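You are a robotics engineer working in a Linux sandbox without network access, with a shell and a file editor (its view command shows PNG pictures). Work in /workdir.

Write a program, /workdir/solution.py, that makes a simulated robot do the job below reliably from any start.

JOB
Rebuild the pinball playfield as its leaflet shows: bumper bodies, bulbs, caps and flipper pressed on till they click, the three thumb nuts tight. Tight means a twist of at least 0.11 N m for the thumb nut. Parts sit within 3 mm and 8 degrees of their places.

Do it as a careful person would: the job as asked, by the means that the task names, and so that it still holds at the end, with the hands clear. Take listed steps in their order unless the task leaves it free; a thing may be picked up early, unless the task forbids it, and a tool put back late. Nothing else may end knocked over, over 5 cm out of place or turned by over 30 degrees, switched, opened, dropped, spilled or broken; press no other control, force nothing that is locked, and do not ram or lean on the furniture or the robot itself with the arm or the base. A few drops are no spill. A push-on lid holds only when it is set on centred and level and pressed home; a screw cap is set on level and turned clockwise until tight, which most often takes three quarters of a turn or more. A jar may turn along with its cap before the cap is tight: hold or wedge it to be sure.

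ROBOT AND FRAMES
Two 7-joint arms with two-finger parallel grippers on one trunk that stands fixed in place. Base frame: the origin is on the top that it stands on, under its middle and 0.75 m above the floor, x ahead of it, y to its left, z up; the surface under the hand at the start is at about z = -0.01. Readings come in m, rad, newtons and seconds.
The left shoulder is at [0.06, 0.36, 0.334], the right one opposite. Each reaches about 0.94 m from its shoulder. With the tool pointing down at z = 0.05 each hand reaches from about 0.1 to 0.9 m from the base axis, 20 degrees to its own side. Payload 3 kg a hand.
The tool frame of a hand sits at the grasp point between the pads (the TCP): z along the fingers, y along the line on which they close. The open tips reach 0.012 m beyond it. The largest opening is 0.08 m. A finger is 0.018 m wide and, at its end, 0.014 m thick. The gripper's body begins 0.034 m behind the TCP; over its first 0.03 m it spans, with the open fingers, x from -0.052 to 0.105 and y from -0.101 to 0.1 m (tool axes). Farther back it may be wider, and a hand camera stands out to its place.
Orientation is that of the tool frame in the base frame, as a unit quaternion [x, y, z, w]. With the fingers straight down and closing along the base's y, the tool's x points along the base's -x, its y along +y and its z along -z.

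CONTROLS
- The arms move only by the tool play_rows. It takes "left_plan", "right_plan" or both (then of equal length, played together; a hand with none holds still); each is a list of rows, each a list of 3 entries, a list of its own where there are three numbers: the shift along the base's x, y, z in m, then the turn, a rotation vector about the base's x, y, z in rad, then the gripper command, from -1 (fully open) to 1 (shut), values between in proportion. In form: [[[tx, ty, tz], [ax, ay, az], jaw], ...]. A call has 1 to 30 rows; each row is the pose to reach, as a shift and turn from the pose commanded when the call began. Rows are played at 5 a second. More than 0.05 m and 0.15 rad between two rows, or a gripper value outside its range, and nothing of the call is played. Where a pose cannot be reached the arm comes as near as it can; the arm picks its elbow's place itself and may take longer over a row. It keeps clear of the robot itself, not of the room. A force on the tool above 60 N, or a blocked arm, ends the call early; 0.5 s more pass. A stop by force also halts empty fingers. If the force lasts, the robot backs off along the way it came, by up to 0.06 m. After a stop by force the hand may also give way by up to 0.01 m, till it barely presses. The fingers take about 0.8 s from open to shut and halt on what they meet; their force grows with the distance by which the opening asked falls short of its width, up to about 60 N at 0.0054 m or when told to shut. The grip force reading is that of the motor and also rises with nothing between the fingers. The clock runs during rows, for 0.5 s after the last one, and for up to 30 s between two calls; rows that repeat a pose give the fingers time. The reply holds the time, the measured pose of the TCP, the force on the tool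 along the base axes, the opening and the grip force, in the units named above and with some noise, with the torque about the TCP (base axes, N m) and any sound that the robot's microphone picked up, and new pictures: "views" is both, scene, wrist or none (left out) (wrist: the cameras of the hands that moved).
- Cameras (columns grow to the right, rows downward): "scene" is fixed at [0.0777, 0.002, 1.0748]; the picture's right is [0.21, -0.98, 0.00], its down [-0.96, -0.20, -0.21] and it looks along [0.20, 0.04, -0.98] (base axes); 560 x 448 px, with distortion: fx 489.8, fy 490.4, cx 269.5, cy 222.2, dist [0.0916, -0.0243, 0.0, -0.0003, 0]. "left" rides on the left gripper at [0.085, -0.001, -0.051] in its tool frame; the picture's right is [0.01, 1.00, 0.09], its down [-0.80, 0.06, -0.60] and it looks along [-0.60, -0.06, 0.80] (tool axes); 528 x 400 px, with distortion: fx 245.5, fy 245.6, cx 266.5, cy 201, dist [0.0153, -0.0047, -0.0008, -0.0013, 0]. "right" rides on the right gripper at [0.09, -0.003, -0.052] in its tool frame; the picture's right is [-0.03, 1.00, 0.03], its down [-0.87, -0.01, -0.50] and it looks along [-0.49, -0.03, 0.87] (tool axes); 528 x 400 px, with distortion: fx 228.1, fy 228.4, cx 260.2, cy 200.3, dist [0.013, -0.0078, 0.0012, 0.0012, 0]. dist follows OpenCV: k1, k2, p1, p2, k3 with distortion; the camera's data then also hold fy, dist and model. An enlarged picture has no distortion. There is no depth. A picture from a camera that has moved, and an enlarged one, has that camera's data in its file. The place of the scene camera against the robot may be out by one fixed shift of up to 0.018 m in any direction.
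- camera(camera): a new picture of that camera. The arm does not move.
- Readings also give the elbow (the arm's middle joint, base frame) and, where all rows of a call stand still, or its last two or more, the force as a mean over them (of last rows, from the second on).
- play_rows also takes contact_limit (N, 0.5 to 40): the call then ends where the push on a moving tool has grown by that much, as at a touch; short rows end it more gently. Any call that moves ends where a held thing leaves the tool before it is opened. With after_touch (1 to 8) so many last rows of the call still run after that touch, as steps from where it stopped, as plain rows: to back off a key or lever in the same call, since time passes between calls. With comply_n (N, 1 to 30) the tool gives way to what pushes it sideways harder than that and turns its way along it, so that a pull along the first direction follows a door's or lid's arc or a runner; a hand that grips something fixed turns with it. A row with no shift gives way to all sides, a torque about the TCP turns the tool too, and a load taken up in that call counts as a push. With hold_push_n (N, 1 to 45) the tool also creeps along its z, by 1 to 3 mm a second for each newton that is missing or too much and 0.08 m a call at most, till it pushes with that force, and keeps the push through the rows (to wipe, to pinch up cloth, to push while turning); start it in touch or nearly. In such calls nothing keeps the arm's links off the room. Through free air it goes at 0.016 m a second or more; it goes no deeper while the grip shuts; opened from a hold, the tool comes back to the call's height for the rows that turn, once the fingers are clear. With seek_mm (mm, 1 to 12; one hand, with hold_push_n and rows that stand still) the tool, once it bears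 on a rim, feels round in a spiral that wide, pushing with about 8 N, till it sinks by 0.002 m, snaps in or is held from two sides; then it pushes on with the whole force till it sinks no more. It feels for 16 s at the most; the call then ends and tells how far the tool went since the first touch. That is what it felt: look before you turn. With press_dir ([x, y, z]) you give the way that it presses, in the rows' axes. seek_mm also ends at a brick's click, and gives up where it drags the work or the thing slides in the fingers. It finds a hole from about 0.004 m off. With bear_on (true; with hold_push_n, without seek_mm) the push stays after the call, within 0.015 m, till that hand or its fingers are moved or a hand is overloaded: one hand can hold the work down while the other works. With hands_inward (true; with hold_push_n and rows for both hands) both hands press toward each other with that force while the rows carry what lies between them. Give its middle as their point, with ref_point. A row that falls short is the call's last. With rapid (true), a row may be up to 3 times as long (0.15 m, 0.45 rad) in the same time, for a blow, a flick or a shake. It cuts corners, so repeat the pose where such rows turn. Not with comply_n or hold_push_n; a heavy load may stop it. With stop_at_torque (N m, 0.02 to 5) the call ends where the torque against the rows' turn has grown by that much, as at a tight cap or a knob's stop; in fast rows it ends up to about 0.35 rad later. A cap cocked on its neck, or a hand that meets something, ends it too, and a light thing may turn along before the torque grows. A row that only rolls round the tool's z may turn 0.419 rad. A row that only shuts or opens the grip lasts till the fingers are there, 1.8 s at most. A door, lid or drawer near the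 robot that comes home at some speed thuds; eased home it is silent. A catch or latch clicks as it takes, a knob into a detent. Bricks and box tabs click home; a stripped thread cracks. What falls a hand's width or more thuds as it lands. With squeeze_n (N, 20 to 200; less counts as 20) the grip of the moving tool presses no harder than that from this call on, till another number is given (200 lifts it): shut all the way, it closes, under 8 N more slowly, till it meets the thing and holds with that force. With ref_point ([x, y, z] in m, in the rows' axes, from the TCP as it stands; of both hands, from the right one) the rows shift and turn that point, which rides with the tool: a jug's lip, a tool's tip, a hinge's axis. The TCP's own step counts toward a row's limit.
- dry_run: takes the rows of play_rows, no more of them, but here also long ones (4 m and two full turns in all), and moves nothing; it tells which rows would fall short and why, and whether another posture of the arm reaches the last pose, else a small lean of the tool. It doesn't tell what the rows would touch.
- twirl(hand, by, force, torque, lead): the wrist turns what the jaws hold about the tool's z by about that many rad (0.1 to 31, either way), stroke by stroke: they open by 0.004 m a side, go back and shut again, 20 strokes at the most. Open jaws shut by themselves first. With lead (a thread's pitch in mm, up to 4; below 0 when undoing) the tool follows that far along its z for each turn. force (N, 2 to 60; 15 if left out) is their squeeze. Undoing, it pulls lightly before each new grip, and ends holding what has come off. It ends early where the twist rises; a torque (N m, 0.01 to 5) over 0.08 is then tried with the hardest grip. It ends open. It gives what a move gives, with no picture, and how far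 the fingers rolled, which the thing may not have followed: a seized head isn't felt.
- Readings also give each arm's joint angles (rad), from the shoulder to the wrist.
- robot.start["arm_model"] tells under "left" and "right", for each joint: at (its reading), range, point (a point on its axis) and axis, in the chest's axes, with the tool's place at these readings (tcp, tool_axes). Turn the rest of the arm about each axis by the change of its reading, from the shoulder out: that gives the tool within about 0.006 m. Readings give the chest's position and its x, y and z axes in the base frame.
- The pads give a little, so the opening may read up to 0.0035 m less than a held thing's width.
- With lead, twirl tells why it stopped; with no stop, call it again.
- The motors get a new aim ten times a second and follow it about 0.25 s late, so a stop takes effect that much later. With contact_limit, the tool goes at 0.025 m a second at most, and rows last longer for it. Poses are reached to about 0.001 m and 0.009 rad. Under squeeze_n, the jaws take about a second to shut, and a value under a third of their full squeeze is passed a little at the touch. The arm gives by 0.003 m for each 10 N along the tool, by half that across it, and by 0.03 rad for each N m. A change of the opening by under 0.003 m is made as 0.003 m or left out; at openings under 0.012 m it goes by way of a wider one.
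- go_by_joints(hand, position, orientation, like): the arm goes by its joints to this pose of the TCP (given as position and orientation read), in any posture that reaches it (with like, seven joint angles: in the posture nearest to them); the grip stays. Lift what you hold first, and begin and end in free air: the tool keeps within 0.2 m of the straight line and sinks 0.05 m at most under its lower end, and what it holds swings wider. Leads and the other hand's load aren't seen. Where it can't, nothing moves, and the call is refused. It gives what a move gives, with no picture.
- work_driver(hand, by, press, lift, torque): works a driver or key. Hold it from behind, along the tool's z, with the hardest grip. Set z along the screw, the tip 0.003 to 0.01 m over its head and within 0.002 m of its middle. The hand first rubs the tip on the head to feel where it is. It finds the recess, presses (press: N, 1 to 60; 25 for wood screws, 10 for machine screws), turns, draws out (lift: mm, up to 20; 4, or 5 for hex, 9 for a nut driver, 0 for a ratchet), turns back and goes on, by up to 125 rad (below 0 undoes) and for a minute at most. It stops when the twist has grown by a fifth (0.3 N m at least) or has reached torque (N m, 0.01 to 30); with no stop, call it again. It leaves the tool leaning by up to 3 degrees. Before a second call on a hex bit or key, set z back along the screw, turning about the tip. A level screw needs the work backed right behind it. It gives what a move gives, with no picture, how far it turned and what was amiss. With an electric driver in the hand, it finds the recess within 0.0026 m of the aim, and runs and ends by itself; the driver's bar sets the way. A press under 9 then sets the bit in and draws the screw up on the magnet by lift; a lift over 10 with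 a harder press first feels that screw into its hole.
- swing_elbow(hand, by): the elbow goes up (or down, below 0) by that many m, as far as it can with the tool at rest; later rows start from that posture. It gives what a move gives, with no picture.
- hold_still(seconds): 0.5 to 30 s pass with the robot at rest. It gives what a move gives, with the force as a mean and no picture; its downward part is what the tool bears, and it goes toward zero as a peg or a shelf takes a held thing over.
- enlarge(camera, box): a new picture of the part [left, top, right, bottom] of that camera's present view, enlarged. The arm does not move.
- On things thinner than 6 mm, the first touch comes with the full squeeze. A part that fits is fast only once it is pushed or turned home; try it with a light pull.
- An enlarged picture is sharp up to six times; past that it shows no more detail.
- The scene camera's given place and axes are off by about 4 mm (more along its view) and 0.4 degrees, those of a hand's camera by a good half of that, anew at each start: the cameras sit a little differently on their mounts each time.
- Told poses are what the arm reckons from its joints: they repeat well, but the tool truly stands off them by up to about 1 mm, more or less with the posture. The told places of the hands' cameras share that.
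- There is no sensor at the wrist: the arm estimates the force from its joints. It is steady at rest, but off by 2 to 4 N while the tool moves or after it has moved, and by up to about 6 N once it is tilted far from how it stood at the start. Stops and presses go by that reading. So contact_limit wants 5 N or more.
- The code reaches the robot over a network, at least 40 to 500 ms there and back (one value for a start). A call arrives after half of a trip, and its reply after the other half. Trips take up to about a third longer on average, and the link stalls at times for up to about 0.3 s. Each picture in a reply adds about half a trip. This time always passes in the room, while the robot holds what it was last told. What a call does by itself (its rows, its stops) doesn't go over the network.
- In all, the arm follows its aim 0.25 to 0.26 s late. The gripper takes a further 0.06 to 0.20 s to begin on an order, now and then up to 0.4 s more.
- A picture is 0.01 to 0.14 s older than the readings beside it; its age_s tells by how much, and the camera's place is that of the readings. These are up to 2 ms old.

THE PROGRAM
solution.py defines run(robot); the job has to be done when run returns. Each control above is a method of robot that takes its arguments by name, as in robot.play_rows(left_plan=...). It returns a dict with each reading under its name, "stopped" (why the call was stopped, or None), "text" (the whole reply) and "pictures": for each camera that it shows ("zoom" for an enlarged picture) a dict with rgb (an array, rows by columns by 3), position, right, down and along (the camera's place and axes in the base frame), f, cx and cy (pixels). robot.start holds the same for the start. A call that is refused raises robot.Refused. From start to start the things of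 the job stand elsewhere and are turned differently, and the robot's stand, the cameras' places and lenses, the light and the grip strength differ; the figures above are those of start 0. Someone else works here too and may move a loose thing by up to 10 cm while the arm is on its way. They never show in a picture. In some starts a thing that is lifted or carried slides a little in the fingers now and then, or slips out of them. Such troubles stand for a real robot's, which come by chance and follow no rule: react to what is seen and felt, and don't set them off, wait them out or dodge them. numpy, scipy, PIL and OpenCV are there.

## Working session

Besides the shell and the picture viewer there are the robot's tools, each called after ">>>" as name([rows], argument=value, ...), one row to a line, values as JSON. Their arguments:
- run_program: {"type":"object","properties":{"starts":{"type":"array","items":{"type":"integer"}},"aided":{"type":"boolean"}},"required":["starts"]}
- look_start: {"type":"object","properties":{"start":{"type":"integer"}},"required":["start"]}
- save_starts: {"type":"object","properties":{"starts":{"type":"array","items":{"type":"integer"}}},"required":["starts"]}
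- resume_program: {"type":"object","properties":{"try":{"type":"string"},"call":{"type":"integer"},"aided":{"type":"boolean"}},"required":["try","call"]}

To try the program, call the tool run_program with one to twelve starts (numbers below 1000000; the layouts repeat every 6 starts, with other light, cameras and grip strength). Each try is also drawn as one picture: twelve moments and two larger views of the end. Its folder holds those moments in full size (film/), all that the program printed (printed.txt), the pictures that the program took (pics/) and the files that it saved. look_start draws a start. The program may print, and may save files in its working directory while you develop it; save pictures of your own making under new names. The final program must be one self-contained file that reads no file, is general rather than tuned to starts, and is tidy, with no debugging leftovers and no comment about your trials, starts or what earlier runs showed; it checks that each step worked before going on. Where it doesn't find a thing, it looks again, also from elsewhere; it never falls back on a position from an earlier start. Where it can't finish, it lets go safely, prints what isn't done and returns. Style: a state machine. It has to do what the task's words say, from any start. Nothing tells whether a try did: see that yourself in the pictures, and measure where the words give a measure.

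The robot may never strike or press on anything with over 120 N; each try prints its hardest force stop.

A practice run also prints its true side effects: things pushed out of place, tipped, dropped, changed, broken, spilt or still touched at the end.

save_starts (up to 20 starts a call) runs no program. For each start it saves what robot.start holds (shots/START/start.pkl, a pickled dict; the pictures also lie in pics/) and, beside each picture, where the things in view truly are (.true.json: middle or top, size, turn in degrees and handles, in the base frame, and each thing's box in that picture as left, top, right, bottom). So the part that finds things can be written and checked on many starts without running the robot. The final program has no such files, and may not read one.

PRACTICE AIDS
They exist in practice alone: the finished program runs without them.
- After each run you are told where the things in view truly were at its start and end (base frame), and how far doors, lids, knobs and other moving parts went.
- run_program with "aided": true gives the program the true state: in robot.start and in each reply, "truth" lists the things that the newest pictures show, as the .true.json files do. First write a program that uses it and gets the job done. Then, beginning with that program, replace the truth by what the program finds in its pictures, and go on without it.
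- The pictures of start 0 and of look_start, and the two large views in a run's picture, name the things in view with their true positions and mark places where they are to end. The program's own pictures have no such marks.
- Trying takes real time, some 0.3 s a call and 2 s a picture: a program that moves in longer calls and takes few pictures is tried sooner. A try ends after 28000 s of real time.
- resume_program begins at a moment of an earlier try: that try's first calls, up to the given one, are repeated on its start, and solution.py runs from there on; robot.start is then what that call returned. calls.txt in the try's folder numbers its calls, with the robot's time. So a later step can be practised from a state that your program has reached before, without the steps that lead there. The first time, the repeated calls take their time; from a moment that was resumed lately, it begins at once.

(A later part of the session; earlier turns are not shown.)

```bash
cd /workdir && for s in 20 21 22; do echo == $s; grep -n -i "force" runs/022_start$s/log.txt | cut -c1-260 | head -5; done; cat tools/lg.sh; cat src/z_debug.py | head -80
```

```text
== 20
680: 403 t577.5 play_ l (8, [0.0, 0.0, 0.0]) {'hold_push_n': 45, 'press_dir': [-0.17991865804498747, 0.11745153103140574, -0.9766444667050899]} P [383.9, 148.3, 126.0] F [0.3, 1.1, 3.5] w 0.0  STOP stopped in row 2 (left hand): the force on the tool passed its
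1065: 627 t933.2 twirl l  {'by': 12.566370614359172, 'force': 20, 'torque': 0.16, 'lead': 1.0} P [387.3, -44.0, 89.8] F [1.4, 0.8, 0.6] w 28.0 {'fingers rolled': '12.566', 'strokes': '5'} 
1067: 629 t985.5 twirl l  {'by': 12.566370614359172, 'force': 20, 'torque': 0.16, 'lead': 1.0} P [387.2, -44.0, 87.2] F [0.0, 0.9, 0.7] w 28.0 {'fingers rolled': '12.566', 'strokes': '6'} 
1069: 631 t1024.3 twirl l  {'by': 12.566370614359172, 'force': 20, 'torque': 0.16, 'lead': 1.0} P [386.4, -43.9, 85.9] F [-0.4, -0.1, 1.1] w 28.0 {'fingers rolled': '6.545', 'strokes': '5'} STOP the twist at the wrist rose to the torque asked for
1112: 655 t1096.6 twirl l  {'by': 12.566370614359172, 'force': 20, 'torque': 0.16, 'lead': 1.0} P [320.7, -56.3, 90.4] F [-1.1, 0.5, 1.1] w 28.0 {'fingers rolled': '12.566', 'strokes': '5'} 
== 21
1023: 609 t933.8 play_ l (2, [0.0, 0.0, 0.0]) {'squeeze_n': 200} P [311.9, -210.3, 14.4] F [-1.0, -0.8, 1.3] w 54.5  STOP stopped in row 1 (left hand): the force on the tool passed its limit at 60 N (the readings are from after the stop); the commanded pose is
1091: 647 t1026.8 twirl l  {'by': 12.566370614359172, 'force': 20, 'torque': 0.16, 'lead': 1.0} P [390.7, -101.6, 80.8] F [0.3, -1.1, 0.4] w 25.9 {'fingers rolled': '12.566', 'strokes': '5'} 
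1093: 649 t1077.0 twirl l  {'by': 12.566370614359172, 'force': 20, 'torque': 0.16, 'lead': 1.0} P [390.5, -102.3, 78.3] F [0.4, -0.1, 0.9] w 26.1 {'fingers rolled': '12.566', 'strokes': '5'} 
1095: 651 t1127.2 twirl l  {'by': 12.566370614359172, 'force': 20, 'torque': 0.16, 'lead': 1.0} P [390.6, -101.6, 77.0] F [-0.8, -0.6, 1.4] w 26.0 {'fingers rolled': '12.566', 'strokes': '5'} 
1097: 653 t1153.0 twirl l  {'by': 12.566370614359172, 'force': 20, 'torque': 0.16, 'lead': 1.0} P [390.8, -102.0, 76.8] F [0.3, -0.9, 1.1] w 26.1 {'fingers rolled': '2.601', 'strokes': '3'} STOP the twist at the wrist rose to the torque asked for
== 22
824: 493 t832.8 play_ l (2, [0.0, 0.0, 0.0])  P [308.2, 50.6, 52.4] F [-1.9, 0.0, 1.1] w 68.9  STOP stopped in row 1 (left hand): the force on the tool passed its limit at 60 N (the readings are from after the stop); the commanded pose is now the measured one
1064: 633 t1105.6 twirl l  {'by': 12.566370614359172, 'force': 20, 'torque': 0.16, 'lead': 1.0} P [380.5, -51.5, 82.0] F [-1.6, 0.8, 1.0] w 27.4 {'fingers rolled': '12.566', 'strokes': '5'} 
1066: 635 t1157.0 twirl l  {'by': 12.566370614359172, 'force': 20, 'torque': 0.16, 'lead': 1.0} P [380.9, -52.0, 78.6] F [-1.1, 0.9, -1.2] w 26.4 {'fingers rolled': '12.566', 'strokes': '5'} 
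1068: 637 t1207.0 twirl l  {'by': 12.566370614359172, 'force': 20, 'torque': 0.16, 'lead': 1.0} P [380.5, -51.9, 76.7] F [-1.9, 0.7, 0.1] w 26.4 {'fingers rolled': '12.566', 'strokes': '5'} 
1070: 639 t1243.0 twirl l  {'by': 12.566370614359172, 'force': 20, 'torque': 0.16, 'lead': 1.0} P [380.7, -52.0, 77.4] F [-0.2, -0.5, 0.3] w 26.2 {'fingers rolled': '5.166', 'strokes': '4'} STOP the twist at the wrist rose to the torque asked for
#!/bin/bash
# lg.sh 011_0 from to
r=runs/${1/_/_start}/log.txt
awk -v a=$2 -v b=$3 '/^ [0-9]+ /{n=$1} n>=a && n<=b' $r | grep -v "enlarge$" | sed -E 's/\{"(left|right) joints allow[^]]*\]'"'"',? ?/{/; s/\{\}//; s/ +/ /g; s/(\.[0-9])[0-9]{3,}/\1/g' | cut -c1-${4:-230}


# ======================= development wrapper (not in the final file) =======================
import pickle, time, traceback, base64, zlib
np.set_printoptions(precision=2, suppress=True, linewidth=200)
_LOG, _FITS, _STATE = [], [], dict(n=0, t=0.0, state="", step="")
_print = print; _PICS = {}; _EXTRA = {}
def _log(*a): _LOG.append(" ".join(str(x) for x in a))
def print(*a):
    if not (str(a[0]).startswith("not done") and _LOG[-1].startswith("!! not done")): _print(f"[{_STATE['n']}]", *[str(x)[:1500 if "Trace" in str(x) or "File" in str(x) else 130] for x in a])
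    _log("!!", *a)
def _six(T): return np.r_[T[:3, 3], Rotation.from_matrix(T[:3, :3]).as_euler("ZYX", degrees=True)]
class _Robot:
    def __init__(s, r): s.r, s.start, s.Refused = r, r.start, r.Refused
    def __getattr__(s, name):
        def f(**k):
            _STATE["n"] += 1
            try: r = getattr(s.r, name)(**k)
            except s.Refused as e:
                _log(f" {_STATE['n']} {name} REFUSED {e}"); raise
            r.pop("truth", None)
            if name == "enlarge":
                r["pictures"]["zoom"]["n"] = _STATE["n"]; _PICS[_STATE["n"]] = {a: b for a, b in r["pictures"]["zoom"].items() if a != "rgb"} | dict(hand=k["camera"], tool=getattr(_STATE["job"], k["camera"]).tool, width=getattr(_STATE["job"], k["camera"]).width) if k["camera"] != "scene" else {a: b for a, b in r["pictures"]["zoom"].items() if a != "rgb"}; _log(f" {_STATE['n']} enlarge")
            elif name == "dry_run":
                _log(f" {_STATE['n']} dry", r["text"][:200].replace("\n", " "))
            elif "left_position" in r:
                h = k.get("hand") or ("left" if "left_plan" in k else "right"); rows = k.get(h + "_plan")
                _STATE["t"] = r["t"]
                _log(f" {_STATE['n']} t{r['t']} {name[:5]} {h[0]}", (len(rows), (np.array(rows[-1][0]) * 1000).round(1).tolist()) if rows else "",
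                     {a: b for a, b in k.items() if not a.endswith("_plan") and a not in ("hand", "position", "orientation", "like")} or "",
                     "P", (np.array(r[h + "_position"]) * 1000).round(1).tolist(), "F", r[h + "_force"], "w", round(r[h + "_grip_width"] * 1000, 1),
                     {a: str(b)[:230] for a, b in r.items() if b and not a.startswith(("left_", "right_", "chest", "stop", "left joints", "right joints")) and a not in ("text", "t", "pictures", "stopped")} or "",
                     ("STOP " + r["stopped"].replace("the force on the tool changed by as much as was asked; the commanded pose now lies on the row's line, as far along as the tool got", "contact")[:260]) if r["stopped"] else "")
            return r
        return f
_fit_shape = fit_shape
_NAMES = {}
def fit_shape(shape, views, start, spread, reach=1.5, blockers=(), prior=None, least=0.0):
    f = _fit_shape(shape, views, start, spread, reach, blockers, prior, least)
    job = _STATE["job"]
    def nm(sh):
        if sh is FINGER: return "finger"
        for k, v in (job.scene.shapes.items() if job.scene else ()):
            if v is sh: return k
        return {1: "leaflet", 6: "tray"}.get(len(sh.solids), "playfield")
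    rec = dict(name=nm(shape), state=_STATE["state"], step=_STATE["step"], views=[(v.picture["n"], v.camera) for v in views], start=start, prior=prior, pose=f.pose,
               support=f.support, spread=spread, reach=reach, blockers=[(nm(s), T) for s, T in blockers], radius=shape.radius, scale=job.scene.scale if job.scene else 1, tool=job.arm.tool)
    last = _FITS[-1] if _FITS else None
    if last and last["name"] == rec["name"] and [n for n, _ in last["views"]] == [n for n, _ in rec["views"]] and _LOG[-1].startswith("    fit"):
        if rec["support"] <= last["support"]: return f
        _FITS.pop(); _LOG.pop()
    _FITS.append(rec)
    ref = start if prior is None else prior
    _log(f"    fit#{len(_FITS) - 1} {rec['name']} {f.support:.2f}", _six(f.pose), "d", np.r_[apply(f.pose, shape.centre) - apply(ref, shape.centre), np.degrees(turn_between(ref, f.pose))])
    return f
_SNAPS = {}
def _snap(job):
    sc = job.scene
    return dict(corr=[a.correction for a in job.arms], mount=[a.mount for a in job.arms], jaw=[a.jaw for a in job.arms], arm=job.arm.name, scale=sc.scale, board=sc.board.pose,
                leaflet=sc.named('leaflet')[0].shape.radius / 200, things=[(t.name, t.pose, t.colour, t.loose) for t in sc.things[1:]], left=len(job.steps), places=list(sc.pick_up_places), lost=[(t.name, t.pose, t.colour) for t in job.lost], start=_STATE["start"])
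def _wrap_state(name):
    g = getattr(Job, name)
    def w(self):
        _STATE["state"] = name; _STATE["step"] = str(self.step) if self.steps else ""
        if name == "choose": _SNAPS[_STATE["n"]] = _snap(self)
        _log(f"== {name} {_STATE['step']} (after call {_STATE['n']})"); t = time.process_time()
        try: out = g(self)
        finally:
            if name in ("align", "sink_in", "start_thread") and self.in_hand is not None: _log("   off", _six(inv(self.goal) @ self.arm.tool @ self.in_hand))
            if name == "verify" and _FITS: _log("   seated", _six(inv(self.goal) @ _FITS[-1]["pose"]))
        if name == "calibrate": _log("   scale", self.scene.scale, _six(self.scene.board.pose), *[_six(a.correction) for a in self.arms])
        if name == "survey": _log("   missing", self.scene.missing())
        if name == "choose" and self.plan: _log("   plan", round(self.plan.cost, 1), self.plan.arm.name, self.plan.action.upper(), _six(self.plan.part.pose @ self.plan.hold @ DOWN), _six(self.plan.goal @ self.plan.hold @ DOWN), "cpu %.1f" % (time.process_time() - t))
        return out
    w.__name__ = name
    setattr(Job, name, w)
_shp = Job.see_held_part
def _see_held(self):
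    b = self.in_hand; ok = _shp(self); c = self.plan.part.shape.centre
    _log("   held", ok, np.r_[apply(self.in_hand, c) - apply(b, c), np.degrees(turn_between(b, self.in_hand))]); return ok
```

```bash
cd /workdir && python3 tools/st.py 022 | cut -c1-200 | head -40
```

```text
19 skirt 82 hand .87(.4 .3 -.2 .2 .1 .4) sin(-.4 .1 .2) seat .88(0 .4 0 -.2 0 -.2)
19 skirt 110 hand .89(.1 .2 -.2 -.1 -.3 .4) sin(.2 -.1 .2) seat .88(.2 -.3 0 .2 0 .2)
19 ring 136 hand .89(.1 .3 -.2 -.1 .1 -.7) sin(-.5 .1 .7) seat .87(-.5 1.2 1.0 0 -.2 -1.3)
19 ring 162 hand .90(-.2 .6 -.2 0 .2 -.4) sin(-.8 .5 .9) seat .90(-1.0 -2.2 .7 0 0 3.3)
19 body 187 hand .90(-.2 -.1 -.3 .1 -.2 0) SEEK snap12 sin(-.5 -.6 -.1) seat .93(-.2 -.1 0 0 -.1 .1)
19 body 228 hand .88(.1 .4 -.4 0 .1 0) SEEK snap12 sin(.4 .6 -.3) seat .95(-.3 .1 .2 0 .1 0)
19 bulb 268 hand .90(-.2 .8 .3 .3 .1 0) SEEK snap12 sin(.3 0 -.1) seat 1.00(-.8 .7 1.2 0 -.2 -.3)
19 bulb 307 hand .96(-.2 .5 .2 -.1 0 0) snap sin(.3 .1 .5) seat 1.00(.4 .1 .1 0 -.9 .1)
19 cap 343 hand .97(.1 0 -.3 0 -.1 0) sin(-.2 .4 .7) snap28 seat .98(-.1 0 -.3 0 0 0)
19 cap 378 hand .96(-.1 .2 0 -.1 .2 0) sin(0 .7 .8) snap28 seat .99(0 -.2 -.4 0 0 -.1)
19 target 413 hand .83(-.1 .5 -.1 -.8 -1.0 1.5) sin(-.4 .4 .7) seat .92(.5 .2 .4 -.7 -1.1 -.1)
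19 flipper 438 hand .84(.1 .1 .2 -.1 .6 -.2) snap12 sin(.3 -.1 0) seat .86(.3 -.1 -.5 -.3 .3 .5)
19 post 476 hand .87(-.5 .2 -.3 .2 -2.1 0) sin(-.1 .2 .1) seat .90(-.3 .1 -.2 0 0 0)
19 post 501 hand .86(-.1 .3 -.1 .3 .1 0) sin(-.8 0 -.1) seat .88(.2 .1 -.4 0 .1 .1)
19 post 526 hand .84(-.2 -.1 0 .6 0 0) sin(0 -.1 .1) seat .84(-.3 -.2 -.1 0 -.1 -.1)
19 shield 554
19 shield 590 hand .87(.4 -.2 -.2 .1 .2 -.2) sin(.8 .2 -.2) seat .78(.3 -.1 .1 0 -.2 .6)
19 nut 615 hand .89(0 .2 -.3 0 .3 0) seat .93(-.2 .3 -.3 0 .4 .1)
19 nut 646 hand .92(-.3 .3 -.2 .2 -.1 0) seat .94(0 .2 .2 0 .1 .1)
19 nut 677 hand .86(.1 .3 -.2 -.1 .4 0) sin(-.5 .5 .1)
19 nut 697 hand .95(-.2 -.1 0 .1 -.3 0) seat .90(-.8 0 .4 0 .1 -.4)
20 skirt 74 hand .85(.5 .4 -.2 -.1 .2 -.3) sin(-.6 .3 .4) seat .91(-.2 .3 .4 -.9 -.1 -.2)
20 skirt 103 hand .74(-.2 .2 .1 .1 3.4 -.4) sin(-.3 -.7 .8)
20 skirt 122 hand .88(.6 .2 .1 .2 .1 .2) sin(-.4 .7 .3) seat .88(-.2 .5 .1 -.1 0 -.1)
20 ring 147 hand .85(-.1 -.1 .1 .1 -.1 .3) sin(-.7 .4 .7) seat .91(-.2 -1.7 1.2 0 .1 2.2)
20 ring 173 hand .83(-.2 .1 .1 -.2 0 .1) sin(-.8 .6 1.1) seat .90(-.1 .2 1.2 0 .1 0)
20 body 198 hand .88(.4 -.4 0 -.1 .2 0) sin(-.9 -.1 1.1) snap12 seat .90(.1 -.4 -.1 0 -.1 0)
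20 body 234 !approach: the body is not where it wa
20 body 255 hand .78(-.4 .2 0 -.1 -.1 0) SEEK snap12 sin(-.5 0 .1) seat .85(.5 -.1 .1 0 0 0)
20 bulb 295 hand .86(-.2 -.3 0 -.3 .6 0) sin(0 .4 .8) snap45 seat .95(.4 0 .2 0 -.6 1.4)
20 bulb 333 hand .87(-.2 -.1 .2 -.7 .7 0) sin(-.3 .7 .6) snap45 seat 1.00(-.3 -.2 .2 0 -.2 -.1)
20 cap 374 hand .96(.2 0 .5 -.1 .2 0) snap12 sin(-.2 -.1 -.1) seat .97(-.1 -.1 0 0 .1 -.1)
20 cap 407 hand .96(.2 .1 .1 0 .1 0) sin(-.5 .2 .7) snap28 seat .94(-.1 -.1 -.3 0 .1 -.1)
20 target 442 hand .77(-.2 -.1 -.2 -.2 -.9 .7) sin(.4 .2 .3) seat .82(.6 .2 -.4 .3 -.8 0)
20 flipper 467 hand .86(.5 .2 -.6 -.4 .5 -.5) sin(.2 .6 1.3) snap28 seat .87(.1 -.2 -.1 .6 .1 .4)
20 post 503 hand .81(0 .3 -.1 0 .1 0) sin(-.7 .2 0) seat .86(-.4 -.2 -.1 0 0 .1)
20 post 528 hand .79(-.1 .3 0 .1 0 0) sin(-.7 .1 -.1) seat .83(-.6 .3 -.6 0 .1 0)
20 post 553 hand .78(-.2 .2 -.1 -.1 0 0) sin(-.4 .3 .1) seat .80(.1 .1 -.3 0 -.1 .4)
20 shield 580 hand .91(.7 -.1 -.4 .3 -.3 0) sin(.5 .3 -.4) seat .95(.1 .5 -.2 .1 -.2 0)
20 nut 607 hand .85(.2 .1 .3 -.1 0 0) seat .92(.1 -.1 .1 0 0 -.1)
```

```bash
cd /workdir && tools/lg.sh 022_20 385 407 260; echo; tools/lg.sh 022_21 572 616 240; echo; tools/lg.sh 022_22 480 497 240
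```

```text
 fit#120 cap 0.96 [ -0.47 0.05 -19.63 -60. 0.13 -0.2 ] d [-0.2 0.02 -0.52 0.12 0.21 -0. ]
 held True [ 0.24 0.02 0.49 -0.12 0.22 -0. ]
== align red cap at (-75, 42) (after call 385)
 386 t553.0 play_ l (2, [0.2, 0.0, -18.7]) P [383.7, 149.0, 135.2] F [-0.4, 0.1, 0.5] w 56.4 
 387 t554.5 play_ l (4, [-0.3, 0.0, -12.4]) {'contact_limit': 8} P [383.8, 149.2, 122.5] F [-1.3, -0.3, 1.4] w 56.4 
 fit#121 cap 0.96 [ -0.34 0.1 -19.53 -60. 0.13 -0.26] d [-0.05 0.09 -0.42 0.09 0.26 0. ]
 held True [-0.15 0.06 -0.1 0.04 0.06 -0. ]
 fit#122 playfield 0.93 [354.56 63.83 39.41 -79.41 -0.01 0.01] d [ 0.14 -0.25 0.02 -0.01 -0.01 -0.01]
 390 t556.8 play_ l (2, [-0.4, -0.3, -3.8]) P [383.3, 147.9, 118.8] F [-0.8, 0.2, 0.5] w 56.4 
 391 t557.8 play_ l (2, [0.1, 1.0, -2.1]) P [383.3, 150.0, 116.1] F [-0.3, -0.3, 0.5] w 56.4 
 off [-1.02 -0.61 7.66 0.23 0.02 -0.3 ]
== insert red cap at (-75, 42) (after call 391)
== sink_in red cap at (-75, 42) (after call 391)
 392 t558.9 play_ l (2, [0.0, 0.0, -2.7]) {'contact_limit': 8} P [382.7, 149.6, 113.7] F [0.3, -0.1, 0.6] w 56.4 
 393 t561.1 play_ l (8, [0.0, 0.0, -7.3]) {'contact_limit': 8} P [383.3, 149.3, 109.3] F [0.3, 0.7, 2.0] w 56.4 STOP stopped in row 8 (left hand): contact
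 394 t563.4 play_ l (8, [0.0, 0.0, 0.0]) {'hold_push_n': 12, 'press_dir': [-0.0, 0.0, -1.0]} P [383.5, 149.1, 108.4] F [0.6, 0.2, 2.4] w 56.4 {'heard': 'snap'} 
 off [-0.24 -0.09 -0.05 0.23 0.01 -0.19]
 395 t564.6 play_ l (2, [0.0, 0.0, 0.0]) P [383.5, 149.1, 108.4] F [0.4, 0.6, 1.3] w 63.6 
 396 t565.9 play_ l (3, [0.0, 0.0, 25.0]) P [383.0, 149.5, 133.3] F [0.1, 0.6, 0.5] w 63.6 
== press red cap at (-75, 42) (after call 396)
 397 t567.3 play_ l (4, [0.3, -0.3, 12.5]) P [384.0, 149.5, 145.3] F [0.8, 0.5, 0.2] w 63.6 
 398 t568.8 play_ l (1, [0.0, 0.0, 0.0]) P [383.9, 149.5, 145.2] F [0.9, 0.4, 0.1] w 0.0 
 399 t569.8 play_ l (2, [-0.6, -0.3, -12.1]) P [382.9, 149.2, 133.8] F [-0.4, 1.1, 1.6] w 0.0 
 400 t572.0 play_ l (8, [0.4, -0.0, -11.7]) {'contact_limit': 6} P [383.5, 148.6, 126.1] F [-0.9, 1.5, 1.5] w 0.0 STOP stopped in row 7 (left hand): contact
 401 t574.2 play_ l (8, [0.0, 0.0, 0.0]) {'hold_push_n': 12, 'press_dir': [-0.0, 0.0, -1.0]} P [383.5, 148.7, 125.9] F [-0.5, 2.0, 6.2] w 0.0 
 402 t576.5 play_ l (8, [0.0, 0.0, 0.0]) {'hold_push_n': 28, 'press_dir': [-0.1, 0.1, -0.9]} P [383.7, 148.5, 125.6] F [-13.0, 12.3, 33.3] w 0.0 
 403 t577.5 play_ l (8, [0.0, 0.0, 0.0]) {'hold_push_n': 45, 'press_dir': [-0.1, 0.1, -0.9]} P [383.9, 148.3, 126.0] F [0.3, 1.1, 3.5] w 0.0 STOP stopped in row 2 (left hand): the force on the tool passed its limit at 73 N (the readings are from after the stop
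 404 t578.7 play_ l (3, [0.0, 0.0, 20.0]) P [383.6, 148.6, 145.2] F [0.3, 0.0, 0.4] w 0.0 
 405 t580.1 play_ l (1, [0.0, 0.0, 0.0]) P [383.6, 148.6, 145.2] F [0.2, 0.0, 0.7] w 73.0 
== verify red cap at (-75, 42) (after call 405)
 fit#123 cap 0.97 [ 383.33 149.26 88.91 -109.41 0.05 -0.07] d [-0. 0.1 -0.03 0.07 0.06 0. ]
 seated [-0.1 -0.05 -0.03 -0. 0.05 -0.08]
== choose blue cap at (17, 52) (after call 406)
 407 dry every row is in reach
 plan 0.1 left MOUNT [442.03 429. 16.96 -21.23 0.04 0.13] [411.23 56.61 108.27 -79.39 -0. 0. ] cpu 0.1
== approach blue cap at (17, 52) (after call 407)

 572 t873.9 play_ r (1, [0.0, 0.0, 2.5]) P [315.8, -52.7, 55.7] F [0.4, 0.9, 2.5] w 14.5 
 573 t875.5 play_ r (2, [0.0, 0.0, 0.0]) P [315.8, -52.5, 54.6] F [-0.2, -0.1, -0.9] w 20.5 
 574 t876.8 play_ r (3, [0.0, 0.0, 25.0]) P [315.4, -52.8, 79.6] F [-1.4, -0.8, 0.8] w 20.5 
== verify green post at (70, -72) (after call 574)
 fit#147 post 0.86 [315.51 -52.29 31.16 -99.72 -0.07 0.24] d [-0.02 0.13 0.22 -0.06 -0.19 -0. ]
 seated [-0.12 -0. 0.22 -0. -0.03 0.2 ]
== choose orange shield at (88, -30) (after call 575)
 576 t882.7 play_ r (23, [125.3, -484.6, 280.4]) P [440.5, -537.3, 360.1] F [0.0, -1.6, -0.6] w 20.5 
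 577 dry every row is in reach
 plan 3.3 left MOUNT [ 312.83 -211.94 14.24 170.31 0. 0. ] [326.9 -72.82 69.48 170.31 -0. 0. ] cpu 0.1
== approach orange shield at (88, -30) (after call 577)
 578 t889.7 play_ l (30, [89.9, -450.0, -136.9]) P [530.9, 87.1, 223.3] F [-0.3, -0.1, 0.2] w 69.8 
 579 t894.4 play_ l (20, [-217.7, -299.4, -89.7]) P [312.3, -211.6, 133.2] F [1.0, -0.4, 0.7] w 69.8 
 fit#148 shield 0.97 [ 338.86 -215.94 1.95 -99.64 -0.41 0.32] d [-5.2 2.9 0.3 -0.46 -0.25 0.05]
 581 t897.5 play_ l (9, [0.3, -0.4, -105.9]) P [313.3, -212.6, 27.3] F [-0.4, -0.5, 0.9] w 69.8 
 fit#149 shield 0.83 [ 338.34 -215.64 1.62 -99.63 -0.06 0.24] d [-7.12 3.4 -0.03 -0.1 -0.22 0.05]
 583 t899.0 play_ l (1, [-1.1, 0.9, -7.0]) P [312.0, -211.5, 20.4] F [-1.3, -1.2, 0.7] w 69.8 
== grip orange shield at (88, -30) (after call 583)
 584 t900.1 play_ l (2, [0.2, -0.2, -6.2]) {'contact_limit': 9} P [312.8, -211.5, 13.7] F [0.4, -1.3, 1.2] w 69.8 
 585 t901.5 play_ l (2, [0.0, 0.0, 0.0]) {'squeeze_n': 200} P [312.6, -211.2, 13.6] F [2.0, -10.2, 0.6] w 58.7 
 586 t903.3 play_ l (2, [0.0, 0.0, 0.0]) P [312.6, -211.2, 13.5] F [0.0, -0.8, 0.3] w 64.7 
 587 t904.6 play_ l (3, [0.0, 0.0, 25.0]) P [312.7, -211.4, 38.6] F [0.3, -0.9, 0.5] w 64.7 
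!! grip: the fingers did not get the shield free
== recover orange shield at (88, -30) (after call 587)
 588 t907.8 play_ l (12, [0.0, 0.0, 94.5]) P [312.2, -211.7, 133.3] F [-0.2, 0.0, -0.3] w 64.7 
== look_again orange shield at (88, -30) (after call 588)
 589 dry every row is in reach
 590 t910.2 play_ l (6, [-6.1, 16.2, 121.1]) P [306.4, -195.6, 254.7] F [0.2, -0.6, -0.5] w 79.7 
 fit#150 nut 0.91 [ 234.05 -191.06 -7.85 -99.64 0.05 0.02] d [ 0. 0.07 0.01 0.04 -0.02 0. ]
== choose orange shield at (88, -30) (after call 591)
== find_lost_part orange shield at (88, -30) (after call 591)
 592 dry every row is in reach
 593 t912.6 play_ l (4, [-0.3, 0.1, -0.3]) P [306.2, -195.6, 254.2] F [-0.1, 0.3, 1.1] w 79.7 
 fit#151 shield 0.96 [ 339.17 -216.29 1.85 -99.64 -0.3 1.01] d [ 1.41 0.54 6.06 -0.46 -0.95 0.05]
 596 dry every row is in reach
 597 t915.7 play_ l (5, [-8.8, 0.8, -77.7]) P [296.7, -194.4, 176.4] F [-0.6, -0.6, 2.0] w 79.7 
 fit#152 shield 0.96 [ 339.07 -216.09 1.89 -99.62 0.1 0.87] d [ -0.1 0.18 0.33 -19.77 2.49 -0.09]
 599 dry every row is in reach
 600 t921.1 play_ l (17, [48.7, 14.2, 2.5]) P [345.8, -180.0, 178.7] F [0.2, -1.1, 1.3] w 79.7 
 fit#153 shield 0.97 [ 338.73 -216.19 1.85 -99.5 -0.1 0.32] d [-1.48 -2.23 -4.02 -0.1 0.58 0.12]
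 fit#154 shield 0.96 [ 338.98 -216.06 2.2 -99.62 0.21 0.26] d [ 0.26 0.12 0.35 0.31 0. -0.12]
 fit#155 shield 0.95 [ 339.11 -216.11 1.95 -99.64 0.13 0.45] d [ 0.12 -0.05 -0.26 -0.11 -0.17 -0.02]
 fit#156 shield 0.97 [ 338.82 -216.07 2.09 -99.63 0.15 0.21] d [-0.16 -0.01 -0.11 -0.05 0.07 -0.01]
 fit#157 shield 0.96 [ 338.98 -216.06 2.2 -99.62 0.21 0.26] d [ 0.29 0.16 0.44 0.39 0.03 -0.16]
 fit#158 shield 0.95 [ 339.11 -216.11 1.95 -99.64 0.13 0.45] d [ 0.12 -0.05 -0.26 -0.11 -0.16 -0.02]
 fit#159 shield 0.97 [ 338.89 -216.03 2.22 -99.85 0.13 -0.16] d [-0.35 0.21 -0.7 0.25 -0.33 -0.14]
 fit#160 shield 0.96 [ 338.99 -216.07 2.2 -99.65 0.17 0.16] d [ 0.09 -0.04 -0.02 -0.02 -0.32 0.2 ]
 fit#161 shield 0.95 [ 339.11 -216.12 1.92 -99.65 0.09 0.35] d [ 0.12 -0.05 -0.27 -0.11 -0.18 -0. ]
 fit#162 shield 0.97 [ 338.83 -216.08 2.09 -99.66 0.14 0.15] d [-0.16 -0.01 -0.11 -0.02 0.01 -0.01]
== choose orange shield at (88, -30) (after call 601)
 602 dry every row is in reach
 plan 2.7 left MOUNT [ 312.72 -212.1 14.24 170.35 0. -0. ] [326.9 -72.82 69.48 170.31 -0. 0. ] cpu 0.0
== approach orange shield at (88, -30) (after call 602)
 603 t926.9 play_ l (15, [-33.1, -32.1, -45.6]) P [312.9, -212.8, 133.8] F [-0.4, 0.0, 1.3] w 68.7 
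 fit#163 shield 0.97 [ 338.67 -216.04 1.61 -99.65 -0.39 0.42] d [ 4.96 -2.98 -0.04 -0.46 -0.35 0. ]
 605 t930.0 play_ l (9, [-0.4, 0.7, -106.5]) P [312.3, -211.9, 26.6] F [0.2, -1.5, 0.7] w 68.7 
 fit#164 shield 0.85 [ 338.6 -215.89 1.92 -99.63 -0.07 0.28] d [-0.34 0.17 0.27 -0.12 -0.27 0.02]
 607 t931.5 play_ l (1, [-0.1, 0.0, -6.3]) P [312.7, -211.9, 20.7] F [0.1, 0.1, 0.9] w 68.7 
== grip orange shield at (88, -30) (after call 607)
 608 t932.6 play_ l (2, [-0.5, 0.0, -6.5]) {'contact_limit': 9} P [311.7, -211.6, 14.1] F [-0.7, -1.1, 0.7] w 68.7 
 609 t933.8 play_ l (2, [0.0, 0.0, 0.0]) {'squeeze_n': 200} P [311.9, -210.3, 14.4] F [-1.0, -0.8, 1.3] w 54.5 STOP stopped in row 1 (left hand): the force on the tool passed its limit at 60 N (the readings are from after the stop); the com
 610 t935.4 play_ l (4, [0.0, 0.0, 18.0]) {'contact_limit': 40} P [311.8, -210.2, 32.4] F [-1.0, 0.3, 0.8] w 54.5 
 611 t936.3 play_ l (1, [0.0, 0.0, 0.0]) P [311.5, -210.2, 32.1] F [-0.9, 0.4, 0.8] w 54.5 
== carry orange shield at (88, -30) (after call 611)
 612 t938.9 play_ l (9, [14.9, 137.5, 101.7]) P [326.5, -72.3, 133.5] F [0.5, -0.9, -0.1] w 54.5 
 fit#165 shield 0.82 [-27.95 0.61 -12.36 88.87 0.4 0.41] d [-1.03 -1.73 3.35 -0.16 0.31 -1.15]
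 held True [ 0.86 1.07 -0.38 0.14 0.38 1.14]
== align orange shield at (88, -30) (after call 613)
 614 t941.1 play_ l (3, [-0.8, 0.3, -34.2]) P [325.4, -71.8, 99.6] F [0.4, -0.3, 1.2] w 54.5 
 615 t942.7 play_ l (4, [0.3, -0.2, -12.3]) {'contact_limit': 8} P [326.2, -72.8, 87.4] F [-0.5, -0.8, 0.6] w 54.5 
 fit#166 shield 0.81 [-27.71 0.34 -12.19 88.84 0.2 0.38] d [-0.8 -2. 3.52 0.04 0.29 -1.18]
 held True [-0.23 -0.26 -0.15 -0.19 -0.07 0.05]

 480 t811.8 play_ l (5, [0.7, -0.0, -56.7]) P [308.5, 49.3, 85.2] F [-2.6, 0.6, 0.5] w 61.9 
 481 t813.2 play_ l (3, [0.3, 0.8, -11.6]) {'contact_limit': 8} P [308.9, 50.1, 74.1] F [-2.0, 0.0, -0.7] w 61.9 
 fit#141 flipper 0.89 [ -0.95 -19.98 -20.19 -110.99 -0.22 0.05] d [-0.27 0.21 0.12 -0.26 0.06 -0.72]
 held True [-0.26 0.14 0.04 0.06 -0.03 0.01]
 fit#142 playfield 0.80 [371.07 54.86 31.14 -91.54 0. -0.06] d [ 0.1 -0.31 -0.21 0. 0.06 0.01]
 484 t816.4 play_ l (3, [-0.1, -0.6, -4.6]) P [309.3, 50.4, 69.4] F [-2.8, -0.5, 0.5] w 61.9 
 485 t817.6 play_ l (2, [-0.5, -0.9, -1.9]) P [308.7, 49.3, 67.2] F [-3.2, 0.1, -0.2] w 61.9 
 off [ 0.27 -0.1 14.72 -0.09 -0.06 -0.03]
== insert white flipper at (26, -56) (after call 485)
== sink_in white flipper at (26, -56) (after call 485)
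 486 t819.2 play_ l (4, [0.0, 0.0, -9.7]) {'contact_limit': 8} P [308.3, 49.2, 64.0] F [-1.5, 0.1, 0.3] w 61.9 STOP stopped in row 4 (left hand): contact
 487 t821.6 play_ l (8, [0.0, 0.0, 0.0]) {'hold_push_n': 12, 'press_dir': [-0.0, 0.0, -1.0]} P [308.4, 49.4, 63.9] F [-3.9, 3.1, 10.3] w 61.9 
 488 t825.1 play_ l (8, [0.0, 0.0, 0.0]) {'hold_push_n': 12, 'press_dir': [-0.0, 0.0, -1.0], 'seek_mm': 2.5} P [308.8, 49.8, 52.8] F [-2.1, -0.1, -1.4] w 61.9 {'the left tool went since the first touch': '[0.0, 0.0, -0.0]', 'heard': 'snap'}
 489 t826.1 play_ l (1, [0.0, 0.0, 0.0]) {'contact_limit': 8} P [308.8, 49.8, 52.8] F [-2.0, 0.1, -1.5] w 61.9 
 490 t827.8 play_ l (3, [0.0, 0.0, -2.4]) {'contact_limit': 8} P [308.8, 49.8, 52.8] F [-2.1, 0.0, -1.0] w 61.9 STOP stopped in row 3 (left hand): contact
 491 t830.2 play_ l (8, [0.0, 0.0, 0.0]) {'hold_push_n': 12, 'press_dir': [-0.0, 0.0, -1.0]} P [308.8, 49.9, 52.8] F [-5.5, 5.0, 12.2] w 61.9 
 off [-0.2 -0.06 0.43 -0.09 -0.44 -0.19]
 492 t831.2 play_ l (1, [0.0, 0.0, 2.5]) P [308.8, 49.9, 52.8] F [-4.0, 2.6, 5.6] w 61.9 
 493 t832.8 play_ l (2, [0.0, 0.0, 0.0]) P [308.2, 50.6, 52.4] F [-1.9, 0.0, 1.1] w 68.9 STOP stopped in row 1 (left hand): the force on the tool passed its limit at 60 N (the readings are from after the stop); the commanded pose is now the
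 494 t834.2 play_ l (3, [0.0, 0.0, 25.0]) P [308.2, 50.6, 76.9] F [-1.8, -0.3, 0.3] w 68.9 
== press white flipper at (26, -56) (after call 494)
 495 t836.1 play_ l (5, [6.4, -20.2, 57.3]) P [315.3, 29.9, 134.4] F [-2.5, -0.6, -0.8] w 68.9 
 496 t837.8 play_ l (1, [0.0, 0.0, 0.0]) P [315.3, 29.9, 134.4] F [-2.6, -0.6, -0.8] w 0.0 
 497 t840.0 play_ l (7, [-0.7, 0.5, -61.0]) P [315.2, 30.4, 73.2] F [-3.1, 1.3, 0.6] w 0.0 
```

```bash
cd /workdir && for r in 019 020 021 022; do python3 tools/st.py $r 2>/dev/null | grep -E "(snap.*snap|pop)" | cut -c1-200; done; echo; python3 tools/st.py 022 | grep -E "body|bulb|cap|flipper" | grep -oE "snap[0-9]*" | sort | uniq -c; grep -h "'hold_push_n': 45" runs/022_*/log.txt | sed -E 's/.*F \[([^]]*)\].*/\1/' | awk -F, '{printf "%s ", $3}'; echo; grep -n "shield" src/b_kit.py
```

```text
      4 snap
     17 snap12
     11 snap28
     10 snap45
 47.7  46.7  46.6  47.0  46.0  46.3  45.8  46.3  3.5  46.9  46.7  49.7  49.4  46.8  47.3  48.1  48.5  49.1  46.6  46.6  48.0  49.2  47.1  48.4  46.9  47.6  47.6  46.3 
119:    "shield": Kind(
149:    + [Step("shield", "orange", (*SHIELD_AT, 26))]
```

```bash
cd /workdir && cat src/b_kit.py; python3 tools/rv.py 022_21 580r 582r 598r 601r cols=2
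```

```text
# ---------------------------------------------------------------------------
# The kit at its nominal size; the true size is measured at each start.
# Playfield frame: from the middle of its top, x to the right, y toward the bumpers.
# ---------------------------------------------------------------------------

BOARD_HEIGHT = 40
BUMPERS = {"red": (-75, 42), "blue": (17, 52)}
STUDS = ((107, 12), (107, -52), (70, -72))
SPARE_ROOM = ((-65, -50), (-100, -50), (-70, -68))     # where a part can be set down for a new grip
EDGE_ROOM = ((-120, -60), (-90, -85), (-55, -85))       # and where a leaning hand can hang over the edge
SLOT, SHAFT, FLIPPER_YAW = (95, 70), (26, -56), 200


def bat(grow, z, at=(0, 0)):
    """The flipper's outline round its pivot."""
    a = np.arccos(5.5 / 46)
    ends = ((46, 5.5 + grow, np.linspace(-a, a, 9)), (0, 11 + grow, np.linspace(a, 2 * np.pi - a, 15)))
    line = polygon([(x + r * np.cos(t), r * np.sin(t)) for x, r, arc in ends for t in arc], z)
    return apply(pose(*at, yaw=FLIPPER_YAW), line)


def wave(level, height, length, crest, spans):
    lines = [np.arange(*span, 2.0) for span in spans]
    return [mark(np.c_[x, level + height * np.cos(2 * np.pi * (x - crest) / length), 0 * x], closed=False)
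            for x in lines]


def playfield():
    solids = [block(270, 200, -12, 0), block(8.1, 8.1, 0, 11.8, SHAFT) + [rect(5.7, 5.7, 13, *SHAFT)]]
    lines = [rect(36.4, 18.5, 0, *SLOT), rect(16.8, 6.55, 0, *SLOT), bat(2.25, 0, SHAFT), bat(4, 0, SHAFT)]
    for x, y in BUMPERS.values():
        solids += [block(16.9, 12.3, 0, 11.3, (x, y)), lathe((6, 11.3), (6, 47), (5, 48), at=(x, y))]
        lines += [circle(r, 0, x + 0.1, y - 0.15, 72) for r in (41.2, 37.9, 26.15)]
        lines += [circle(3, 0, x - 21.5, y), circle(3, 0, x + 21.5, y), circle(3.2, 48, x, y)]
    for at in STUDS:
        solids.append(lathe((2.3, 0), (2.3, 26), (2.7, 27.5), (2.7, 35), (1.9, 36), at=at))
        lines.append(circle(9.15, 0, *at))
    lines += [circle(r, 0, x, -52) for x in (-111.85, -83.9, -55.95) for r in (11.5, 10.15)]
    waves = (wave(0.05, 5.95, 89.92, 22.5, [(-134, -84), (-60, 99)])
             + wave(-31.93, 4.98, 67.46, 23.62, [(-50, 134)])
             + wave(-71.79, 3.97, 53.98, -51.24, [(-134, -30), (20, 60), (80, 134)]))
    return solids, [mark(line) for line in lines] + waves


TRAY = [block(170, 60, 0, 56, (0, 75)), block(170, 32, 0, 18), block(170, 40, 0, 5.5, (0, 30)),
        block(59.5, 7.7, 0, 9.7, (-30, -65)), block(59.5, 7.7, 0, 9.7, (-30, -115)),
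        block(7.7, 100, 0, 3.7, (-18, -64))]
TRAY_SLOTS = {"ring": ((-45, 75, 56), (45, 75, 56)), "bulb": ((-70, 0, 18), (-25, 0, 18)), "target": ((45, 0, 18),)}
LEAFLET = [[rect(400, 2, z, 0, 0.57 * z) for z in np.linspace(0, 248, 63)]]


@dataclass
class Grip:
    at: tuple           # the point between the finger tips
    width: float
    across: tuple       # the directions along which the fingers may close


@dataclass
class Kind:
    solids: list
    grips: list
    period: int         # the turn after which the part fits its seat again
    entry: float        # how far above its seat the part first meets what guides it
    clicks: bool = False
    hollow: float = 0   # the opening at which the finger tips bear on its top
    waist: tuple = ()   # the heights between which it is gripped when it has fallen over
    lies: tuple = ()    # how it may lie then
    marks: list = field(default_factory=list)


ROUND = 15
ANY_WAY = tuple(range(0, 180, ROUND))
UNDER = (0, 0, -1)
ON_FOOT, ON_SIDE, ON_HEAD = (0, 0), (90, 0), (180, 0)
SHIELD = ((-28.1, -52.9), (-2.8, -52.9), (28.9, -33.9), (28.9, 53), (9.9, 53), (-28.1, -19.9))
SHIELD_AT = (88, -30)
BOLT = ((15.9, 33.1), (-7.5, -6.3), (0.8, -4), (-2.4, -31), (12.3, 4.5), (4.1, 2.2))

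KINDS = {
    "skirt": Kind(
        [lathe((28.9, 0), (28.9, 3.4)), lathe((14.83, 3.4), (14.83, 13.5))],
        [Grip((0, 0, 6.5), 30, ANY_WAY), Grip((0, 0, 8.5), 30, ANY_WAY)], 180, 48,
        marks=[mark(rect(17.8, 13.2, 13.5)), mark(rect(17.8, 13.2, 0), UNDER)]
        + [mark(circle(3.25, z, x), (0, 0, up)) for x in (-21.5, 21.5) for z, up in ((3.4, 1), (0, -1))]),
    "ring": Kind(
        [lathe((16.45, 0), (26.5, 0), (28, 1.5), (28, 7.8), (26.5, 8.7), (16.45, 4), (16.45, 0.1))]
        + [lathe((1, -51.6), (2.3, -49.3), (2.3, 0), at=(x, 0)) for x in (-21.5, 21.5)],
        [Grip((0, 0, 2), 56, ANY_WAY)], 180, 31, waist=(1.5, 7.8), lies=((63, 90), ON_HEAD)),
    "body": Kind(
        [lathe((14.9, 0), (14.9, 22.5)),
         lathe((14.9, 22.5), (24, 29), (24, 37.8), (23, 38.85), (21.45, 38.85), (21.45, 31), (6.43, 29))],
        [Grip((0, 0, 28), 48, ANY_WAY)], ROUND, 34, clicks=True, hollow=32,
        waist=(29, 37.8), lies=((72.6, 0), ON_HEAD),
        marks=[mark(circle(6.43, 29)), mark(circle(6.43, 0), UNDER)]),
    "bulb": Kind(
        [lathe((1.7, -8.7), (2.94, -7.5), (2.94, 0)),
         lathe((5.9, 0), (5.9, 11.4), (5.4, 13.5), (4.4, 15.2), (2.4, 16.9), (0.1, 17.7))],
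        [Grip((0, 0, 7), 12, ANY_WAY)], ROUND, 9, clicks=True, waist=(0, 12), lies=(ON_SIDE,)),
    "cap": Kind(
        [lathe((21, 20), (25, 0), (28, 0), (28, 17.85), (25.5, 23.1))],
        [Grip((0, 0, 7), 56, ANY_WAY)], ROUND, 6, clicks=True, waist=(0, 17.8), lies=(ON_SIDE, ON_HEAD),
        marks=[mark(circle(22.25, 23.1)), mark(circle(6, 23.1))]),
    "target": Kind(
        [block(27.6, 9.8, 0, 31.3), block(16.2, 6.1, -11, 0)],
        [Grip((0, 0, 23), 10, (90,)), Grip((0, 0, 23), 28, (0,))], 180, 11,
        waist=(10, 31), lies=((90, 90), ON_SIDE, ON_HEAD),
        marks=[mark(apply(pose(0, 4.95 * side, 15.6, roll=90), circle(r, 0)), (0, side, 0))
               for r in (11.95, 8.5, 4.55) for side in (-1, 1)]),
    "flipper": Kind(
        [[bat(grow, z) for grow, z in ((0.3, 0), (0.3, 13.7), (0.45, 13.71), (0.45, 19), (0.3, 19.01), (0.3, 21.3))]],
        [Grip((-19, -6.9, 8), 63.5, (20,)), Grip((-2, -0.7, 8), 23, (110,))], 360, 13, clicks=True,
        waist=(5, 21), lies=((90, 117), (90, 283), ON_HEAD),
        marks=[mark(rect(8.6, 8.6, 0), UNDER)]),
    "post": Kind(
        [lathe((8, 0), (8, 3.1), (6.4, 13.85), (8.36, 16.9), (6.56, 18.5), (8, 24.2), (8, 26))],
        [Grip((0, 0, 13), 16, ANY_WAY)], ROUND, 36, waist=(15, 26), lies=(ON_SIDE, ON_HEAD),
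        marks=[mark(circle(2.8, 26)), mark(circle(3.5, 0), UNDER)]),
    "shield": Kind(
        [[polygon(SHIELD, 0), polygon(SHIELD, 3.7)]],
        [Grip((0.5, -27, 0.6), 57, (0,)), Grip((3.7, -20.8, 0.6), 57, (152.5,))], 360, 10,
        marks=[mark(polygon(BOLT, 3.8))] + [mark(circle(3.16, z, *np.subtract(at, SHIELD_AT)), (0, 0, up))
                                          for at in STUDS for z, up in ((3.7, 1), (0, -1))]),
    "nut": Kind(
        [lathe((7.2, 0), (8.85, 1.6), (8.85, 11), (6.85, 13.1))],
        [Grip((0, 0, 4), 18, ANY_WAY)], ROUND, 7, waist=(1.6, 11), lies=(ON_SIDE, ON_HEAD),
        marks=[mark(circle(2.76, 13.1)), mark(circle(2.76, 0), UNDER)]),
}


@dataclass
class Step:
    name: str
    colour: str
    seat: tuple         # where the part belongs on the playfield

    def __str__(self):
        return f"{self.colour} {self.name} at {self.seat[:2]}"


LEAFLET_STEPS = (
    [Step("skirt", "yellow", (*at, 0)) for at in BUMPERS.values()]
    + [Step("ring", "chrome", (*at, 25)) for at in BUMPERS.values()]
    + [Step("body", colour, (*at, 14)) for colour, at in BUMPERS.items()]
    + [Step("bulb", "white", (*at, 48.5)) for at in BUMPERS.values()]
    + [Step("cap", colour, (*at, 47.3)) for colour, at in BUMPERS.items()]
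    + [Step("target", "purple", (*SLOT, 0)), Step("flipper", "white", (*SHAFT, 1))]
    + [Step("post", "green", (*at, 0)) for at in STUDS]
    + [Step("shield", "orange", (*SHIELD_AT, 26))]
    + [Step("nut", "brass", (*at, 30)) for at in STUDS])

Traceback (most recent call last):
  File "/workdir/tools/rv.py", line 34, in <module>
    else: ims.append(R.show(int(a.rstrip('rf')),raw=a.endswith('r'),j=0 if 'f' in a else -1))
                     ~~~~~~^^^^^^^^^^^^^^^^^^^^^^^^^^^^^^^^^^^^^^^^^^^^^^^^^^^^^^^^^^^^^^^^^
  File "/workdir/tools/rv.py", line 19, in show
    f=s.fits[i]; v=s.views(i)[j]
      ~~~~~~^^^
IndexError: list index out of range
```

```bash
cd /workdir && python3 tools/rv.py 022_21 148 149 152r 153r cols=2; tools/lg.sh 018_21 0 9999 | grep -A6 "== grip orange" | cut -c1-200; for r in runs/018_start* runs/022_start* runs/014_start*; do echo -n "$r "; grep -A3 "== grip orange" $r/log.txt | grep squeeze | sed -E 's/.*P (\[[^]]*\]) F (\[[^]]*\]) w ([0-9.]*).*/\1 \2 \3/' | tr '\n' ';'; echo; done
```

```text
== grip orange shield at (88, -30) (after call 535)
 536 t833.1 play_ l (2, [0.6, 0.4, -5.9]) {'contact_limit': 9} P [317.8, -216.4, 14.0] F [-0.2, -1.0, 2.1] w 69.8 
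 537 t835.0 play_ l (2, [0.0, 0.0, 0.0]) {'squeeze_n': 200} P [318.7, -216.0, 14.2] F [-0.1, 0.0, 1.2] w 54.3 
 538 t836.5 play_ l (4, [0.0, 0.0, 18.0]) {'contact_limit': 40} P [318.6, -215.7, 32.0] F [0.2, -0.5, -0.1] w 54.3 
 539 t837.5 play_ l (1, [0.0, 0.0, 0.0]) P [318.7, -215.9, 32.4] F [0.5, -0.1, -0.2] w 54.3 
== carry orange shield at (88, -30) (after call 539)
 540 t840.0 play_ l (9, [14.1, 138.9, 101.2]) P [332.6, -76.6, 132.6] F [-0.4, 0.3, 0.9] w 54.3 
runs/018_start17 [271.8, -201.1, 6.7] [-2.0, 0.4, -0.4] 59.6;
runs/018_start18 [346.1, -182.5, 13.3] [-0.7, 2.8, -1.6] 52.8;
runs/018_start19 
runs/018_start20 [349.9, -172.1, 20.8] [-0.1, -0.1, 0.5] 58.2;
runs/018_start21 [318.7, -216.0, 14.2] [-0.1, 0.0, 1.2] 54.3;
runs/018_start22 [323.8, -173.5, 14.4] [-1.6, -0.5, 0.1] 55.4;
runs/018_start23 [273.1, -201.2, 7.7] [-3.5, 1.6, -0.3] 59.9;
runs/018_start24 [338.4, -178.8, 12.8] [-0.9, -0.9, -1.7] 53.0;
runs/018_start25 [239.2, -188.0, 10.7] [1.4, 2.7, 6.5] 0.0;[245.9, -202.8, 6.9] [-1.3, 0.2, 1.6] 51.6;
runs/018_start26 [350.5, -171.9, 22.0] [0.5, -0.5, -0.9] 58.5;
runs/018_start27 [318.3, -215.8, 14.4] [-0.2, 0.2, -2.7] 54.7;
runs/018_start28 [317.5, -167.9, 13.7] [1.4, -0.7, 1.5] 55.4;
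runs/022_start19 [224.2, -126.1, 6.7] [-3.0, 1.8, 2.1] 51.5;
runs/022_start20 [349.8, -172.0, 20.7] [-0.5, 0.0, 1.6] 58.2;
runs/022_start21 [312.6, -211.2, 13.6] [2.0, -10.2, 0.6] 58.7;[311.9, -210.3, 14.4] [-1.0, -0.8, 1.3] 54.5;
runs/022_start22 [316.9, -168.8, 13.9] [-0.6, 0.7, -1.8] 55.4;
runs/022_start23 [273.5, -201.7, 8.4] [-2.0, 2.6, -0.2] 59.9;
runs/022_start25 [229.5, -183.5, 6.1] [-0.5, 0.8, 0.4] 51.6;
runs/014_start12 
runs/014_start13 
runs/014_start14 
runs/014_start15 [312.4, -212.1, 14.2] [0.2, 1.2, 2.0] 54.5;
runs/014_start16 [316.9, -169.4, 14.9] [-0.7, 0.4, 0.5] 55.4;
runs/014_start17 
```

View /tmp/v.png

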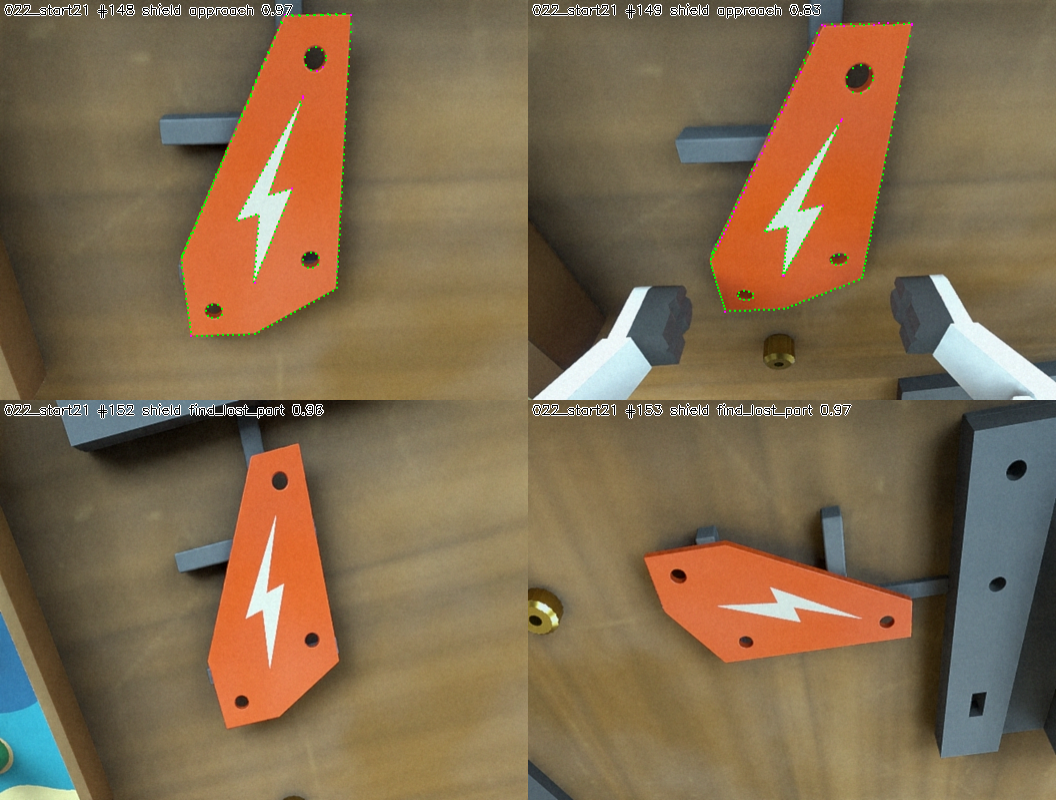

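```bash
cd /workdir && for r in 011 012 013 014 015 016 017 018; do python3 tools/st.py $r 2>/dev/null | grep -E "(snap.*snap|pop)" | cut -c1-220 | sed "s/^/$r /"; done; grep -l "pop" runs/*/log.txt; python3 tools/st.py 018 | grep -E "body|bulb|cap|flipper" | grep '!' | cut -c1-220
```

```text
011 4 bulb 265 SEEK ins(4.2 -1.7 .9) !press: the bulb did not click ins(-.3 -.3 -3.6) !press: the bulb did not click ins(-.4 0 -4.8) !press: the bulb did not click ins(.8 0 -2.7) !press: the bulb did not click ins(.1 .7 -1.6
014 12 bulb 248 hand .88(-.6 0 .5 .4 .3 0) ins(.4 0 1.2) snap45 pre(1.5 0 -2.5) pop seat 1.00(-1.0 0 2.3 0 -.5 .1)
018 20 cap 360 hand .96(.1 .1 .5 .1 .3 0) pop sin(-.2 .1 .4) snap seat .98(.2 .8 .5 0 0 -.1)
runs/011_start4/log.txt
runs/014_start12/log.txt
runs/018_start20/log.txt
17 flipper 384 !approach: the flipper is not where it
19 flipper 546 !approach: the flipper is not where it
```

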